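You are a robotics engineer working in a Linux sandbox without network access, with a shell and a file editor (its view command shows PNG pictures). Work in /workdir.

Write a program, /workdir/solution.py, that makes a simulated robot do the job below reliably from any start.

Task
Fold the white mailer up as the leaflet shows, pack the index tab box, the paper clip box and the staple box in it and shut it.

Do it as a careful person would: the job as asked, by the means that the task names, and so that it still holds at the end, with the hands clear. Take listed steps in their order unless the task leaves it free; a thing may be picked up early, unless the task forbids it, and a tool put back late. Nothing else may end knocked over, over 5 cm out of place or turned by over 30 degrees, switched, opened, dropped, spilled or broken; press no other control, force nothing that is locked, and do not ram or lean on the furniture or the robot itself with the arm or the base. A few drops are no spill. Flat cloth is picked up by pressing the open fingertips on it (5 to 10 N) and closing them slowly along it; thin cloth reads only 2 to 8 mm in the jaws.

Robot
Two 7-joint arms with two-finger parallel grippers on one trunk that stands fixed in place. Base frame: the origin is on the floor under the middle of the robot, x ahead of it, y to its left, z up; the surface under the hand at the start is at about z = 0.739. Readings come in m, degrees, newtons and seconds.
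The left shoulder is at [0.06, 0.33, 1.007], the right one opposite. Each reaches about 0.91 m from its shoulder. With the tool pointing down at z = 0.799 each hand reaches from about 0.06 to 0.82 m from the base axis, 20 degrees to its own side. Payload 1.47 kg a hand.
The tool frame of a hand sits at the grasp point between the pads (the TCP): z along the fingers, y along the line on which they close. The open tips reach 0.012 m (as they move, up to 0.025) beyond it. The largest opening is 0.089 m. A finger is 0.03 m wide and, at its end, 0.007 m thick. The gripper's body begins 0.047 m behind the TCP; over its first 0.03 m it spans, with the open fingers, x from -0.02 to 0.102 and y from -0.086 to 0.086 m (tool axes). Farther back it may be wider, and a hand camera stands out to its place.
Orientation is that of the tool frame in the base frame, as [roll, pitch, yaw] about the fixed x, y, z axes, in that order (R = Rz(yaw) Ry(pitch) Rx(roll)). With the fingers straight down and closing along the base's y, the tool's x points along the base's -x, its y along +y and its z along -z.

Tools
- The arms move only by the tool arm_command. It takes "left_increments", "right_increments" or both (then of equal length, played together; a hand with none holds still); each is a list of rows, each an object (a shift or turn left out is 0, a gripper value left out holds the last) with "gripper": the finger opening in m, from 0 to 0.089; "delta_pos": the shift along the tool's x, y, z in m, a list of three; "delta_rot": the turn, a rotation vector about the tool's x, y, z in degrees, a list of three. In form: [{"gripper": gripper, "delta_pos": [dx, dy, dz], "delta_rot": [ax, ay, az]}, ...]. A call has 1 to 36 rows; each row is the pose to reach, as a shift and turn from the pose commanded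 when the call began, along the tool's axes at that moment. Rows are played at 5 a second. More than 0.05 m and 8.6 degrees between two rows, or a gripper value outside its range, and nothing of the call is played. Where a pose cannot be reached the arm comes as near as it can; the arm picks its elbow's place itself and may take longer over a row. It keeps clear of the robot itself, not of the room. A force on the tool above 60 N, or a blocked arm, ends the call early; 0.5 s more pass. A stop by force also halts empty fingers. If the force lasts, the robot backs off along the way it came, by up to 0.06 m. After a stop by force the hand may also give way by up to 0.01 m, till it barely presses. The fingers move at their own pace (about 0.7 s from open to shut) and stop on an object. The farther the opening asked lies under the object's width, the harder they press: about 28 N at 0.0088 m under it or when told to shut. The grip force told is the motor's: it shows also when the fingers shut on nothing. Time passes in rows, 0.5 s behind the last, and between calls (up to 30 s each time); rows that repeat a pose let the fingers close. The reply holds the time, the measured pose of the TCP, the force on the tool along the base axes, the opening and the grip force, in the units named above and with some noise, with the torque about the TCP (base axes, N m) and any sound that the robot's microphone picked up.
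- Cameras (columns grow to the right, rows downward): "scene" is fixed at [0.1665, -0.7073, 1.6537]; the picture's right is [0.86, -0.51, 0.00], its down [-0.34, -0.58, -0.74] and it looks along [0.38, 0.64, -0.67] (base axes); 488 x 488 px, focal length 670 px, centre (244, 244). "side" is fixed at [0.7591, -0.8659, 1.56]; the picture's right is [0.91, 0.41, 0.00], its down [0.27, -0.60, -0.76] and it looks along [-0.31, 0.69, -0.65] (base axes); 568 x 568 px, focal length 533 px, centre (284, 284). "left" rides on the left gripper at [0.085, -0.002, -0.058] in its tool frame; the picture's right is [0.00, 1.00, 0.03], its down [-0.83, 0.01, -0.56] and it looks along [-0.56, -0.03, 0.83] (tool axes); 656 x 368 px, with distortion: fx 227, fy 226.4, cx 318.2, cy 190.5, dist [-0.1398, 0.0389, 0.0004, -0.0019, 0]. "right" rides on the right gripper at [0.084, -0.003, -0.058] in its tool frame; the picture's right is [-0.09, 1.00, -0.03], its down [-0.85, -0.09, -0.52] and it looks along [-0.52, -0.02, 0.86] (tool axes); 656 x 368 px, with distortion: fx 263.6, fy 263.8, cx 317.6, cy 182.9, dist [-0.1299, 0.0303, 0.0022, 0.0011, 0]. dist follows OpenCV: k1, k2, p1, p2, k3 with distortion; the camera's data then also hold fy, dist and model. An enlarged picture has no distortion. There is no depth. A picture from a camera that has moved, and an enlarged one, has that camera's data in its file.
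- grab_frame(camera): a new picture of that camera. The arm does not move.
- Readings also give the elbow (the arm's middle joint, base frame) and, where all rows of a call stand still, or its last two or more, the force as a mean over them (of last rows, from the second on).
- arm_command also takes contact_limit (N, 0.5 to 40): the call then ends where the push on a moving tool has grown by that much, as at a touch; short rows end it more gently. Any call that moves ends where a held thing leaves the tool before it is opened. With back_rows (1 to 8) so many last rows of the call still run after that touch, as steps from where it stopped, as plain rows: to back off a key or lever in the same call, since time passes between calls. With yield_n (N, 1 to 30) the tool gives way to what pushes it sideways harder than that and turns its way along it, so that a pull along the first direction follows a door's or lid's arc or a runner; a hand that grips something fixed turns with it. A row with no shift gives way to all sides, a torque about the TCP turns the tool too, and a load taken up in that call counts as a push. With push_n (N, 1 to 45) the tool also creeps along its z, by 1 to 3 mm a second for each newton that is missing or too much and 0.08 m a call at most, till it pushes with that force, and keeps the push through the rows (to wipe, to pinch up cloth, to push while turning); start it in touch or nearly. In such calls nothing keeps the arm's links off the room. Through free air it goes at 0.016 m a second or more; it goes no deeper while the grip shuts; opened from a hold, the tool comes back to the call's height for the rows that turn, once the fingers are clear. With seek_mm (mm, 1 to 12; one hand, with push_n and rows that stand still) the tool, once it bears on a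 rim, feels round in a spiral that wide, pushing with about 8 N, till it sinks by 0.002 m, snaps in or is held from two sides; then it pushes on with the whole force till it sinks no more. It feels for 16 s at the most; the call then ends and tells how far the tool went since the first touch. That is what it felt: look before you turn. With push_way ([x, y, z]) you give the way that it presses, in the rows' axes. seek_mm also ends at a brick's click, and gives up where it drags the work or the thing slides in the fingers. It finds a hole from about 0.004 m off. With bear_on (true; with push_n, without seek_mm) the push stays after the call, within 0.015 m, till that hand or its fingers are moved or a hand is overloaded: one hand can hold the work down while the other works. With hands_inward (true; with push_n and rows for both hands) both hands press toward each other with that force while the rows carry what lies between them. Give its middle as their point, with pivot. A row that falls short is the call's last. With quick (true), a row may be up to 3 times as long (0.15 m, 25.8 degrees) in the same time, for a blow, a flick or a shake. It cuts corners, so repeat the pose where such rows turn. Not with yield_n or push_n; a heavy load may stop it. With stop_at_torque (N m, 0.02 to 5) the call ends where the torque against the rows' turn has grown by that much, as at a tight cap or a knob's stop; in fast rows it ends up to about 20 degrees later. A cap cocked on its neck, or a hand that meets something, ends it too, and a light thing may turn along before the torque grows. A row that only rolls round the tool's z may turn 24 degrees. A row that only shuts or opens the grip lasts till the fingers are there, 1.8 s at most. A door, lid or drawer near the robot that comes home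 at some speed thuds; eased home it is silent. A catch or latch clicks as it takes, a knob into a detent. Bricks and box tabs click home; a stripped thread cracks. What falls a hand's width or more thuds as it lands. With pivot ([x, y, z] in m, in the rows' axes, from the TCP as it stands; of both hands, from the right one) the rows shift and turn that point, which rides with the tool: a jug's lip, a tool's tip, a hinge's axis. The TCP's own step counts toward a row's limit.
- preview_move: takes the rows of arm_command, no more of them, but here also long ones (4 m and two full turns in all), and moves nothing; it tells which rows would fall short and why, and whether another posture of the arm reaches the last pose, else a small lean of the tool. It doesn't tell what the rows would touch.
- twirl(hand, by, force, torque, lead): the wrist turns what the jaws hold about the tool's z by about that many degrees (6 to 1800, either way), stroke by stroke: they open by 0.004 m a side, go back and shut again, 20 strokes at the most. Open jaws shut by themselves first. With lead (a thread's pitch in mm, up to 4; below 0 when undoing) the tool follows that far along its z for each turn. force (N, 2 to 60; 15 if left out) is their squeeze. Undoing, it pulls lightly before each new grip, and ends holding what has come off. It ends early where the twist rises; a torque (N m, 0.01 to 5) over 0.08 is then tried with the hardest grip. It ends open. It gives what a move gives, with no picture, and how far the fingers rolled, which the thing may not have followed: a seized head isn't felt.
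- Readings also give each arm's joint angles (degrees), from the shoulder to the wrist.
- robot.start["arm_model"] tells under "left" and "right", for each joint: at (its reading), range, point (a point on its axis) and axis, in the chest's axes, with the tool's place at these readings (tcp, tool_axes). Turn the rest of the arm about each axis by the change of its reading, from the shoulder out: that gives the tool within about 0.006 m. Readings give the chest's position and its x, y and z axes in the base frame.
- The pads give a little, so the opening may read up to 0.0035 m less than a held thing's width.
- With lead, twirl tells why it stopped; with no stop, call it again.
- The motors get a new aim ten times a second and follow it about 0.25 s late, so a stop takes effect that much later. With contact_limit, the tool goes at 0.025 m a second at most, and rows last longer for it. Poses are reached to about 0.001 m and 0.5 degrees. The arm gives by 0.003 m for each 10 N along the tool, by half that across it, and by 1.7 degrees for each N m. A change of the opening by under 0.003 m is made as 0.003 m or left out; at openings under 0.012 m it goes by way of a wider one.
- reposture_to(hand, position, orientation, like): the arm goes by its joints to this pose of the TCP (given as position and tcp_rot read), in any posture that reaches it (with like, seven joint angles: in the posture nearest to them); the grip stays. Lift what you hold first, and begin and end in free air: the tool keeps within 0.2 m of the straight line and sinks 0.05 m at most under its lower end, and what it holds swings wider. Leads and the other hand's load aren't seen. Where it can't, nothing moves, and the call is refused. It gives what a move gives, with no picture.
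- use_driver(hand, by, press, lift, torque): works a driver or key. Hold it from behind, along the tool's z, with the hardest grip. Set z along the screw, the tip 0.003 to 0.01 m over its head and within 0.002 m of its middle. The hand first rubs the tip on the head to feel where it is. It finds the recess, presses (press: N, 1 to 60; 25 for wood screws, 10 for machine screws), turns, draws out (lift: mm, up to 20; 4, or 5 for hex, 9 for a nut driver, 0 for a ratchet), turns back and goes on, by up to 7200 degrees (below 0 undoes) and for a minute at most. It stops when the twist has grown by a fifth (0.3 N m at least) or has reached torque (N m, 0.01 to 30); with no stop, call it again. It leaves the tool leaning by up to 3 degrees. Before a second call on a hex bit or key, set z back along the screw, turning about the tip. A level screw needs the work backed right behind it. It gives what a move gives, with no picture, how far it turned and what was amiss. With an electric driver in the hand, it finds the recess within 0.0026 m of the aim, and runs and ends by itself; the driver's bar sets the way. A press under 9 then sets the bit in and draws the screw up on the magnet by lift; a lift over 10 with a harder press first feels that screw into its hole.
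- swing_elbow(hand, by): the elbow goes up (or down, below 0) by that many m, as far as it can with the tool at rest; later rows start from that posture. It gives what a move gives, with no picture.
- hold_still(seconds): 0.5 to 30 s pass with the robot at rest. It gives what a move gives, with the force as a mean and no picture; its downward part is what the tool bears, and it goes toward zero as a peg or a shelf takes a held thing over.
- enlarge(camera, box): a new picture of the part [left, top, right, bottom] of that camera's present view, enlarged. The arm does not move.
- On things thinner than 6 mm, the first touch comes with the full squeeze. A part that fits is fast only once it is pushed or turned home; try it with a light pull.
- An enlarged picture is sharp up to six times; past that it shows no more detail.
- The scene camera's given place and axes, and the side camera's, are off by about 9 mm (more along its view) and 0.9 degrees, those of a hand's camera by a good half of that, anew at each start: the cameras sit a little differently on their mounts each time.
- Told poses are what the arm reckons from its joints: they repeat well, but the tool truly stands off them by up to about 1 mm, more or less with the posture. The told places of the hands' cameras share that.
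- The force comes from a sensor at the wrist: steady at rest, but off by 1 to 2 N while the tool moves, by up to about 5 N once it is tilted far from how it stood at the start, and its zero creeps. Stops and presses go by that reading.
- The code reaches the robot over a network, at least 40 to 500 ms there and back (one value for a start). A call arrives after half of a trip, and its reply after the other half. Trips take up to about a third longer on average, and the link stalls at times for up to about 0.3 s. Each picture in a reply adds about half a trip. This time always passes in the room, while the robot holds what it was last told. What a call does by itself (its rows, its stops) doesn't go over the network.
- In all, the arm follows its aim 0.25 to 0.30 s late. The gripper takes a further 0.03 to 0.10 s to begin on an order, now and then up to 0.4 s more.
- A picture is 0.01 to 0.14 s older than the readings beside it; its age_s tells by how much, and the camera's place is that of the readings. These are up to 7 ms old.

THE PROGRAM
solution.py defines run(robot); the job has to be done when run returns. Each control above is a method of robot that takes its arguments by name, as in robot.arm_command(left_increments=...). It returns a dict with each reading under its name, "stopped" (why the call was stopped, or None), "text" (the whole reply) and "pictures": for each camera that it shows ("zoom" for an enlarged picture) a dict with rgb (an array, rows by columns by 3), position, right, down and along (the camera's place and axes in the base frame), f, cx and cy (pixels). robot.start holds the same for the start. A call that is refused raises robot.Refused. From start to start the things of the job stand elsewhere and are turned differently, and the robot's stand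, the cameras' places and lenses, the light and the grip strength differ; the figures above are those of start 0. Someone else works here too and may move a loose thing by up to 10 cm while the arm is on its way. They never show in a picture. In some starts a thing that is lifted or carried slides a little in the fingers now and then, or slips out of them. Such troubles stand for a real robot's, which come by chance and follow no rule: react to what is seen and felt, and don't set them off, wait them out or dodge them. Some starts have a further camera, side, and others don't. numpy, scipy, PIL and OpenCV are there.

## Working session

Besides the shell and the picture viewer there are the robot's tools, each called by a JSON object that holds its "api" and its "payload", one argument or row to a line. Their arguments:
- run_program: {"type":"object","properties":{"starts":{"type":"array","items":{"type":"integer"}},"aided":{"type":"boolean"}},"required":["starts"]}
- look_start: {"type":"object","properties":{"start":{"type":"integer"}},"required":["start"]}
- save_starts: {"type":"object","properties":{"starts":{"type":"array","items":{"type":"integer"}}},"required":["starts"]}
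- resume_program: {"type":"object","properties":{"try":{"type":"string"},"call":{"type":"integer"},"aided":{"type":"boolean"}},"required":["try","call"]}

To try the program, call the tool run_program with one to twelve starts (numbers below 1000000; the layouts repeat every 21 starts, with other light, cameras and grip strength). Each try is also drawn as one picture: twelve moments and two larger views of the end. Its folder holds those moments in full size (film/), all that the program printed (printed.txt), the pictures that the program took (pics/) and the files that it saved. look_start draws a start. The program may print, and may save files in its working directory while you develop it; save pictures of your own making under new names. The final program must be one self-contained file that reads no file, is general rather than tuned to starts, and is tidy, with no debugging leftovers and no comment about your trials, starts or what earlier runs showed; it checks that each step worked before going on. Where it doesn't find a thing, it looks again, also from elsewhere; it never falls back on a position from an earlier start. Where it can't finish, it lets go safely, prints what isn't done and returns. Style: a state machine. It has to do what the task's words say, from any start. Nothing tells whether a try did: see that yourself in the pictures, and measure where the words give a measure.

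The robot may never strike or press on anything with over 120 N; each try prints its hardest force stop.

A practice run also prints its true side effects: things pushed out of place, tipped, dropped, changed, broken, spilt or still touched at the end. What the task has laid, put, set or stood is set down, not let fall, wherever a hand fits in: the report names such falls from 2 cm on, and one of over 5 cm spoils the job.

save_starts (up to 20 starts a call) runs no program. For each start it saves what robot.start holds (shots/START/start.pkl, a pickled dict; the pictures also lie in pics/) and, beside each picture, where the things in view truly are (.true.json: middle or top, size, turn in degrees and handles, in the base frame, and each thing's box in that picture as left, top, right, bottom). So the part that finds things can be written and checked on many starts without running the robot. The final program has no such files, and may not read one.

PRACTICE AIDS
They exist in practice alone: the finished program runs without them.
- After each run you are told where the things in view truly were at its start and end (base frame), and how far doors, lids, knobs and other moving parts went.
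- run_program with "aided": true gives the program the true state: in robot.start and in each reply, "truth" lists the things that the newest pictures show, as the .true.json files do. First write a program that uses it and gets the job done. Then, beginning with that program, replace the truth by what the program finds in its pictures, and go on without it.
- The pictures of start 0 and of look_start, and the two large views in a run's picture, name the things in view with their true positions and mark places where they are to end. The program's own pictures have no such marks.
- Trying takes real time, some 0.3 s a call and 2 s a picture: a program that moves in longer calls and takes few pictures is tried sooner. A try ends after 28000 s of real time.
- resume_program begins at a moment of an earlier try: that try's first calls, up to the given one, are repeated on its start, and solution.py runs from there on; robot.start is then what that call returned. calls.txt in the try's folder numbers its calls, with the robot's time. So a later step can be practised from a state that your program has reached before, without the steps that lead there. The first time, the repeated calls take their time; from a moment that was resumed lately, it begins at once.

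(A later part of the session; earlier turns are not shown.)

```bash
cd /workdir; ls; wc -l src/*; cat dev/mk.sh dev/build.sh
```

```text
__pycache__
bak
dev
pics
runs
shots
solution.py
src
start0
  316 src/a_base.py
  183 src/c_model.py
  304 src/d_vision.py
  117 src/e_scene.py
  448 src/f_fold.py
  206 src/g_pack.py
   99 src/h_lid.py
   48 src/i_run.py
 1721 total
#!/bin/bash
# dev build: dev/mk.sh "D.CHEAT=True; ..."
echo "$1" > /tmp/opts.py; /workdir/dev/build.sh /workdir/dev/wrap.py /tmp/opts.py
#!/bin/bash
# dev/build.sh [extra files]: concatenate the sources into solution.py (and dev/sol.py for offline tests)
cd /workdir; cat src/[a-z]_*.py > dev/sol.py; cat dev/sol.py "$@" > solution.py; python3 -m py_compile solution.py
```

```bash
cd /workdir; cat src/a_base.py src/c_model.py
```

```text
"""Fold the white mailer up, pack the three small boxes in it and shut it.

Lengths are in metres, angles in degrees, forces in newtons. The mailer frame has its origin on
the desk under the middle of the base panel, y towards the lid and z up. The work is done with
the lid towards the robot, so that the left hand serves side +1 (+x) and the right hand side -1.
"""
import re
from collections import Counter, namedtuple
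from contextlib import suppress
from copy import copy
from functools import partial
from itertools import product, takewhile

import cv2
import numpy as np
from scipy.ndimage import binary_fill_holes
from scipy.spatial import ConvexHull
from scipy.spatial.transform import Rotation

X, Y, UP = np.eye(3)
SIDES = (1, -1)
Pose = namedtuple('Pose', 'p R g')      # place and axes of the TCP, finger opening


class Failure(Exception):
    """A step did not work."""


# ---------------------------------------------------------------- geometry

def sin(a):
    return np.sin(np.radians(a))


def cos(a):
    return np.cos(np.radians(a))


def bearing(v):
    return np.degrees(np.arctan2(v[1], v[0]))


def wrap(a):
    return (a + 180) % 360 - 180


def norm(v):
    return np.linalg.norm(v, axis=-1)


def unit(v):
    return np.asarray(v, float) / norm(v)[..., None]


def rot(axis, a):
    x, y, z = axis
    K = np.array([[0, -z, y], [z, 0, -x], [-y, x, 0]])
    return np.eye(3) + sin(a) * K + (1 - cos(a)) * K @ K


def from_rotvec(v):
    return Rotation.from_rotvec(v, degrees=True).as_matrix()


def to_rotvec(R):
    return Rotation.from_matrix(R).as_rotvec(degrees=True)


def hand_axes(camera, lean=0, towards=0):
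    """Fingers down, camera at one bearing, the wrist leaning towards another."""
    return rot([-sin(towards), cos(towards), 0], lean) @ rot(UP, camera) @ np.diag([1., -1, -1])


def mirror(side, R):
    """Tool axes that are given for side +1, for either side."""
    return R if side > 0 else np.diag([-1., 1, 1]) @ R @ np.diag([1., -1, 1])


# ---------------------------------------------------------------- the robot

FINGER = np.array([0.0155, 0.0055])     # half width and thickness of a fingertip
WIDEST = 0.089


def tip_length(g):
    """How far the fingertips stand beyond the TCP at this opening."""
    return np.sqrt(0.055 ** 2 - (g / 2 - 0.009) ** 2) - 0.03


def hand_blocks(g):
    """Low and high corners of boxes, in the tool frame, that cover a hand."""
    tip, half = tip_length(g), g / 2
    blocks = [((-0.024, -0.05, -0.08), (0.024, 0.05, -0.045)), ((-0.056, -0.052, -0.3), (0.042, 0.052, -0.077))]
    for side in SIDES:
        for x, y0, y1, z0, z1 in ((0.018, half - 0.002, half + 0.014, tip - 0.04, tip + 0.002),
                                  (0.018, half - 0.008, half + 0.026, tip - 0.062, tip - 0.036),
                                  (0.018, 0, 0.054 + 0.38 * g, -0.08, tip - 0.056)):
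            y0, y1 = sorted((side * y0, side * y1))
            blocks.append(((-x, y0, z0), (x, y1, z1)))
    return np.array(blocks)


class Arm:
    """An arm's model, its latest readings and the pose that it was last told."""
    STIFFNESS = np.array([1800, 1500, 900, 900, 1000, 900, 800.])

    def __init__(self, name, start):
        self.name = name
        self.model = start['arm_model'][name]
        self.chest = np.array(start['chest position'])
        self.shoulder = self.chest + self.model['point'][0]
        self.errors = np.zeros(9)       # the camera's shift and turn on its mount, and the arm's shift
        self.bearing_on = False
        self.read(start)
        self.aim = self.pose._replace(g=min(max(self.pose.g, 0), WIDEST))
        self.trust = 1

    def read(self, reply):
        R = Rotation.from_euler('xyz', reply[self.name + '_tcp_rot'], degrees=True).as_matrix()
        self.pose = Pose(reply[self.name + '_position'] + self.errors[6:], R, reply[self.name + '_opening'])
        self.force = np.array(reply[self.name + '_ft_force'])
        self.squeeze = reply[self.name + '_grasp_force']
        self.joints = reply[self.name + '_joint angles']

    def forget_aim(self):
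        self.aim = self.pose._replace(g=self.aim.g)
        self.trust = 0

    def settle(self):
        """In free air the measured pose scatters about the commanded one."""
        self.trust = 1 if norm(self.pose.p - self.aim.p) > 0.003 else min(self.trust + 1, 4)
        turn = from_rotvec(to_rotvec(self.pose.R @ self.aim.R.T) / self.trust)
        self.aim = Pose(self.aim.p + (self.pose.p - self.aim.p) / self.trust, turn @ self.aim.R, self.aim.g)

    def tip(self):
        return self.pose.p + self.pose.R[:, 2] * tip_length(self.pose.g)

    def shifted(self, by, g=None):
        return Pose(self.aim.p + by, self.aim.R, self.aim.g if g is None else g)

    def forward(self, joints):
        """The tool's place, its axes and the Jacobian."""
        R, t, points, axes = np.eye(3), self.chest, [], []
        for point, axis, at, q in zip(self.model['point'], unit(self.model['axis']), self.model['at'], joints):
            points.append(R @ point + t)
            axes.append(R @ axis)
            turn = rot(axis, q - at)
            R, t = R @ turn, t + R @ (point - turn @ point)
        p = R @ self.model['tcp'] + t
        return p, R @ np.transpose(self.model['tool_axes']), np.c_[np.cross(axes, p - points), axes].T

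    def posture(self, pose):
        """Joint angles for a pose, with the elbow straight up."""
        way = bearing(pose.p - 0.25 * pose.R[:, 2] - self.shoulder)
        q = np.array([way * self.model['axis'][0][2], 15, 0, 110, 0, 60, 0])
        for _ in range(80):
            p, R, J = self.forward(q)
            J[:, 2] = 0
            miss = np.r_[pose.p - p, np.radians(to_rotvec(pose.R @ R.T))]
            step = np.degrees(J.T @ np.linalg.solve(J @ J.T + 1e-4 * np.eye(6), miss))
            q += step / max(1, abs(step).max() / 17)
        return wrap(q)

    def strain(self, pose):
        """Distance from shoulder to wrist, and the wrist's roll, that a pose calls for."""
        x, y, z = (pose.p - 0.247 * pose.R[:, 2] - self.shoulder) @ pose.R
        return np.hypot(np.hypot(x, y) - 0.076, z), abs(bearing((x, y)))

    def reaches(self, pose):
        stretch, roll = self.strain(pose)
        return 0.13 < stretch < 0.642 and roll < 150

    def drawn_in(self, pose):
        """The pose, moved towards the shoulder at its height till it is well within reach."""
        while self.strain(pose)[0] > 0.61:
            pose = pose._replace(p=pose.p + 0.01 * unit((self.shoulder - pose.p) * (1, 1, 0)))
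        return pose

    def give(self, force):
        """The shift of the aim that makes the tool press with this force."""
        J = self.forward(self.joints)[2][:3]
        return (J / self.STIFFNESS) @ J.T @ force + 0.00026 * np.asarray(force)

    def lean_and_roll(self, pose):
        """Tool axes as a lean and a bearing that never winds the camera past the shoulder."""
        axis = np.cross(-UP, pose.R[:, 2])
        lean = axis / max(norm(axis), 1e-9) * bearing((-pose.R[2, 2], norm(axis)))
        outwards = bearing(pose.p - 0.2 * pose.R[:, 2] - self.shoulder)
        return np.r_[lean[:2], outwards + wrap(bearing(from_rotvec(-lean) @ pose.R[:, 0]) - outwards)]

    def leg(self, a, b, count):
        """So many poses on the way from a to b."""
        u, v = self.lean_and_roll(a), self.lean_and_roll(b)
        poses = []
        for t in np.arange(1, count + 1) / count:
            w = u + (v - u) * t
            poses.append(Pose(a.p + (b.p - a.p) * t, from_rotvec([w[0], w[1], 0]) @ hand_axes(w[2]), b.g))
        return poses

    def rows_for(self, a, b, step):
        count = int(norm(b.p - a.p) / step) + 1
        while True:
            poses = [a] + self.leg(a, b, count)
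            turn = max(norm(to_rotvec(p.R.T @ q.R)) for p, q in zip(poses, poses[1:]))
            if turn < 8.3:
                return count
            count = max(count + 1, int(count * turn / 8.3))


class Hands:
    """Moves both arms through poses in the base frame."""

    def __init__(self, robot):
        self.robot = robot
        self.arms = {1: Arm('left', robot.start), -1: Arm('right', robot.start)}
        self.heard = ''

    def __getitem__(self, side):
        return self.arms[side]

    def take(self, reply):
        for arm in self.arms.values():
            arm.read(reply)
        self.heard += reply['text'].partition('heard')[2].partition('\n')[0]
        return reply

    def play(self, ways, step=0.03, carrying=False, **limits):
        """Go through the poses of each side's way, in time with each other. True after a touch."""
        length = max(len(way) for way in ways.values())
        ways = {self[side]: list(way) + [way[-1]] * (length - len(way)) for side, way in ways.items()}
        while any(ways.values()):
            rows = {arm: [arm.aim] for arm in ways}
            for goals in zip(*ways.values()):
                count = max(arm.rows_for(rows[arm][-1], goal, step) for arm, goal in zip(ways, goals))
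                for arm, goal in zip(ways, goals):
                    rows[arm] += arm.leg(rows[arm][-1], goal, count)
            reply = self.command({arm: way[1:37] for arm, way in rows.items()}, limits)
            done = 37
            if reply['stopped']:
                if 'left the tool' in reply['text']:
                    if carrying:
                        raise Failure('it slipped out of the fingers')
                    done = int(reply['text'].split('stopped in row ')[1].split()[0].strip(':'))
                elif 'contact_limit' in limits:
                    return True
                else:
                    raise Failure('an arm was stopped: %s' % reply['stopped'])
            ways = {arm: way[done:] for arm, way in rows.items()}
        return False

    def command(self, rows, limits):
        increments = {}
        for arm, poses in rows.items():
            p0, R0, _ = arm.aim
            increments[arm.name + '_increments'] = [
                dict(delta_pos=((p - p0) @ R0).tolist(), delta_rot=to_rotvec(R0.T @ R).tolist(),
                     gripper=float(np.clip(g, 0, WIDEST))) for p, R, g in poses]
        reply = self.take(self.robot.arm_command(**increments, **limits))
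        for arm, poses in rows.items():
            arm.aim, arm.bearing_on = poses[-1], 'bear_on' in limits
            if reply['stopped'] or 'push_n' in limits or re.search('now the measured|out of reach', reply['text']):
                arm.forget_aim()
        return reply

    def go(self, side, *poses, **options):
        return self.play({side: poses}, **options)

    def fly(self, ways, **options):
        """A quick move that ends in free air."""
        self.play(ways, step=0.045, **options)
        for side in ways:
            self[side].settle()

    def unwind(self, side, pose):
        """Go to a pose high above the desk and take the plain posture there."""
        arm = self[side]
        try:
            self.take(self.robot.reposture_to(
                hand=arm.name, position=(pose.p - arm.errors[6:]).tolist(), like=arm.posture(pose).tolist(),
                orientation=Rotation.from_matrix(pose.R).as_euler('xyz', degrees=True).tolist()))
            arm.forget_aim()
        except self.robot.Refused:
            pass
        self.fly({side: [pose]})

    def bear_down(self, side, force):
        """Press down from where the hand is, and go on pressing."""
        arm = self[side]
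        way = unit(arm.give(-UP)) @ arm.aim.R
        self.go(side, *[arm.aim] * 6, push_n=force, push_way=way.tolist(), bear_on=True)

    def lift_off(self, side, height=0.03):
        """Take the load off the hand without dragging, then raise it."""
        arm = self[side]
        unload = arm.give(arm.force)
        self.go(side, arm.shifted(unload), arm.shifted(unload + UP * height))
        arm.settle()

    def let_go(self):
        """Free both hands and draw them back, last the one that pins the mailer down."""
        for side, arm in sorted(self.arms.items(), key=lambda item: item[1].force[2]):
            unload, g = arm.give(arm.force), min(arm.pose.g + 0.025, WIDEST) if arm.pose.g > 0.002 else 0
            with suppress(Failure, self.robot.Refused):
                self.go(side, *[arm.shifted(unload, g)] * 3, arm.shifted(unload + 0.03 * UP - 0.07 * arm.aim.R[:, 2], g),
                        step=0.012)
                arm.settle()

    def look(self, *sides):
        views = []
        for side in sides:
            name = self[side].name
            picture = self.robot.grab_frame(camera=name)['pictures'][name]
            views.append(View(picture, self[side].errors, [arm.pose for arm in self.arms.values()]))
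        return views




# ---------------------------------------------------------------- the things

BOARD = 0.003
SPACING = 0.004                         # between the points that stand for an edge
BOX_SIZES = {'index tab box': (0.090, 0.050, 0.016), 'paper clip box': (0.070, 0.046, 0.017),
             'staple box': (0.066, 0.038, 0.016)}
BOX_HUES = {'index tab box': (-0.3, 0.95), 'paper clip box': (-0.75, -0.65), 'staple box': (0.7, 0)}


def along_edges(corners):
    """Points along a line through the corners, and the line's direction at each."""
    points, ways = [], []
    for a, b in zip(corners, corners[1:]):
        count = max(1, int(norm(b - a) / SPACING))
        points += [a + (b - a) * (i + 0.5) / count for i in range(count)]
        ways += [unit(b - a)] * count
    return np.array(points), np.array(ways)


class Panel:
    """A panel of the flat blank. Its corners, in mm, begin with the two ends of its hinge."""

    def __init__(self, parent, corners):
        corners = np.c_[corners, np.zeros(len(corners))] / 1000
        if np.cross(corners[1] - corners[0], corners[2] - corners[1])[2] < 0:
            corners = np.roll(corners[::-1], 2, axis=0)
        self.parent, self.corners = parent, corners
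        self.hull = ConvexHull(corners[:, :2]).equations
        self.crease = along_edges(corners[:2])
        self.cut = along_edges(np.roll(corners, -1, axis=0))

    def covers(self, points, margin=0):
        return (points[:, :2] @ self.hull[:, :2].T + self.hull[:, 2]).max(axis=1) < margin


def lay_out_blank():
    def across(parent, *half):
        other = [(-x, y) for x, y in half]
        return Panel(parent, other[:1] + list(half) + other[:0:-1])

    panels = {'base': across(None, (93, -54), (93, 54)),
              'front': across('base', (90.5, -54), (90.5, -119), (10, -119), (8.7, -113.3), (3, -109)),
              'back': across('base', (90.5, 54), (90.5, 119.5)),
              'lid': across('back', (82.5, 119.5), (82.5, 223.3)),
              'tuck': across('lid', (77, 223.3), (77, 266), (73.5, 275), (68.5, 279.7), (60, 283))}
    for side in SIDES:
        ear = np.array([(90.5, 118), (90.5, 56.5), (141, 56.5), (141, 101), (116, 116)])
        for name, parent, corners in (
                ('front ear', 'front', ear * (1, -1)),
                ('back ear', 'back', ear),
                ('outer', 'base', [(93, 55), (93, -55), (158.5, -55), (158.5, 55)]),
                ('rim', ('outer', side), [(158.5, 52), (158.5, -52), (165, -52), (165, 52)]),
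                ('inner', ('rim', side), [(165, 51.5), (165, -51.5), (229.4, -49), (229.4, 49)]),
                ('wing', 'lid', [(82.5, 217), (82.5, 121), (103, 127.5), (119, 138.7), (130.7, 152.7),
                                 (138.3, 165.5), (138.3, 197)])):
            panels[name, side] = Panel(parent, np.array(corners) * (side, 1))
    for name, panel in panels.items():
        for child in panels.values():
            if child.parent == name:
                free = ~child.covers(panel.cut[0], 0.0005)
                panel.cut = panel.cut[0][free], panel.cut[1][free]
    return panels


PANELS = lay_out_blank()


class Thing:
    """Something that stands on a level surface. Its state holds all that pictures can tell."""

    def __init__(self, x, y, z, yaw):
        self.state = dict(x=x, y=y, z=z, yaw=yaw)

    def __getitem__(self, key):
        return self.state[key]

    def altered(self, changes):
        other = copy(self)
        other.state = {**self.state, **changes}
        return other

    @property
    def origin(self):
        return np.array([self['x'], self['y'], self['z']])

    @property
    def axes(self):
        return rot(UP, self['yaw'])

    def to_base(self, points):
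        return self.origin + np.asarray(points) @ self.axes.T

    def to_own(self, points):
        return (points - self.origin) @ self.axes

    def pose(self, point, R, g=0, spot=(0, 0, 0), side=1):
        """The pose that puts a spot, measured from between the fingertips, at one's own point.

        For side -1 it is the mirror image of that pose."""
        tcp = point - R @ (UP * tip_length(g) + spot)
        return Pose(self.to_base(tcp * (side, 1, 1)), self.axes @ mirror(side, R), g)

    def outline(self):
        return self.edges()[0][:, :2]


class Mailer(Thing):
    """Its state also holds each panel's fold angle."""

    def __init__(self, x, y, z, yaw):
        super().__init__(x, y, z, yaw)
        self.state.update(dict.fromkeys(PANELS, 0))
        self.locked = {'base'}

    def frames(self):
        """For each panel, the turn and shift from the flat blank to the base frame."""
        frames = {None: (self.axes, self.origin + UP * BOARD / 2)}
        for name, panel in PANELS.items():
            R, t = frames[panel.parent]
            turn = rot(panel.crease[1][0], self[name])
            frames[name] = R @ turn, t + R @ (panel.corners[0] - turn @ panel.corners[0])
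        return frames

    def edges(self):
        """Points in the middle of the board along all cuts and creases, with direction and normal."""
        frames, parts = self.frames(), []
        for name, panel in PANELS.items():
            R, t = frames[name]
            halfway = unit(R[:, 2] + frames[panel.parent][0][:, 2] * 1.001)
            for (points, ways), normal in (panel.cut, R[:, 2]), (panel.crease, halfway):
                parts.append((points @ R.T + t, ways @ R.T, np.tile(normal, (len(points), 1))))
        return [np.concatenate(column) for column in zip(*parts)]

    def hides(self, points, eye):
        hidden = np.zeros(len(points), bool)
        frames = self.frames()
        for name, panel in PANELS.items():
            R, t = frames[name]
            a, b = (points - t) @ R, (eye - t) @ R
            hidden |= (a[:, 2] * b[2] < 0) & panel.covers(a + (b - a) * a[:, 2:] / (a[:, 2:] - b[2] + 1e-12))
        return hidden

    def sight(self, eye, only=PANELS):
        """Which edge points show, their direction, and the near and far side of the cut face."""
        points, ways, normals = self.edges()
        counts = [len(line[0]) for panel in PANELS.values() for line in (panel.cut, panel.crease)]
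        is_cut = np.repeat([True, False] * len(PANELS), counts)
        wanted = np.repeat([name in only and shows for name in PANELS for shows in (True, self[name] > 40)], counts)
        face = normals * np.sign(np.sum((eye - points) * normals, axis=1))[:, None] * BOARD / 2
        open_cut = is_cut & (np.sum((eye - points) * np.cross(ways, normals), axis=1) > 0)
        near, far = points + face, points + face * np.where(open_cut, -1, 1)[:, None]
        wanted[wanted] = ~self.hides(near[wanted], eye)
        return wanted, ways, near, far


class SmallBox(Thing):
    """Its x axis runs along its length."""

    def __init__(self, name, x, y, z, yaw):
        super().__init__(x, y, z, yaw)
        self.name = name
        self.state.update(scale=1, height=BOX_SIZES[name][2])

    @property
    def size(self):
        return np.r_[np.array(BOX_SIZES[self.name][:2]) * self['scale'], self['height']]

    def edges(self):
        """Points along the twelve edges, with direction and the normals of the two faces."""
        parts = []
        for (way, u, v, count), i, j in product(((X, Y, UP, 14), (Y, X, UP, 9), (UP, X, Y, 3)), SIDES, SIDES):
            points = np.outer((np.arange(count) + 0.5) / count - 0.5, way) + (i * u + j * v + UP) / 2
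            parts.append([self.to_base(points * self.size)]
                         + [np.tile(self.axes @ w, (count, 1)) for w in (way, i * u, j * v)])
        return [np.concatenate(column) for column in zip(*parts)]

    def sight(self, eye):
        """Which edge points make up the outline, their direction, and points just outside them."""
        points, ways, *normals = self.edges()
        first, second = (np.sum((eye - points) * normal, axis=1) > 0 for normal in normals)
        return first ^ second, ways, points, points + sum(normals) * 1e-4
```

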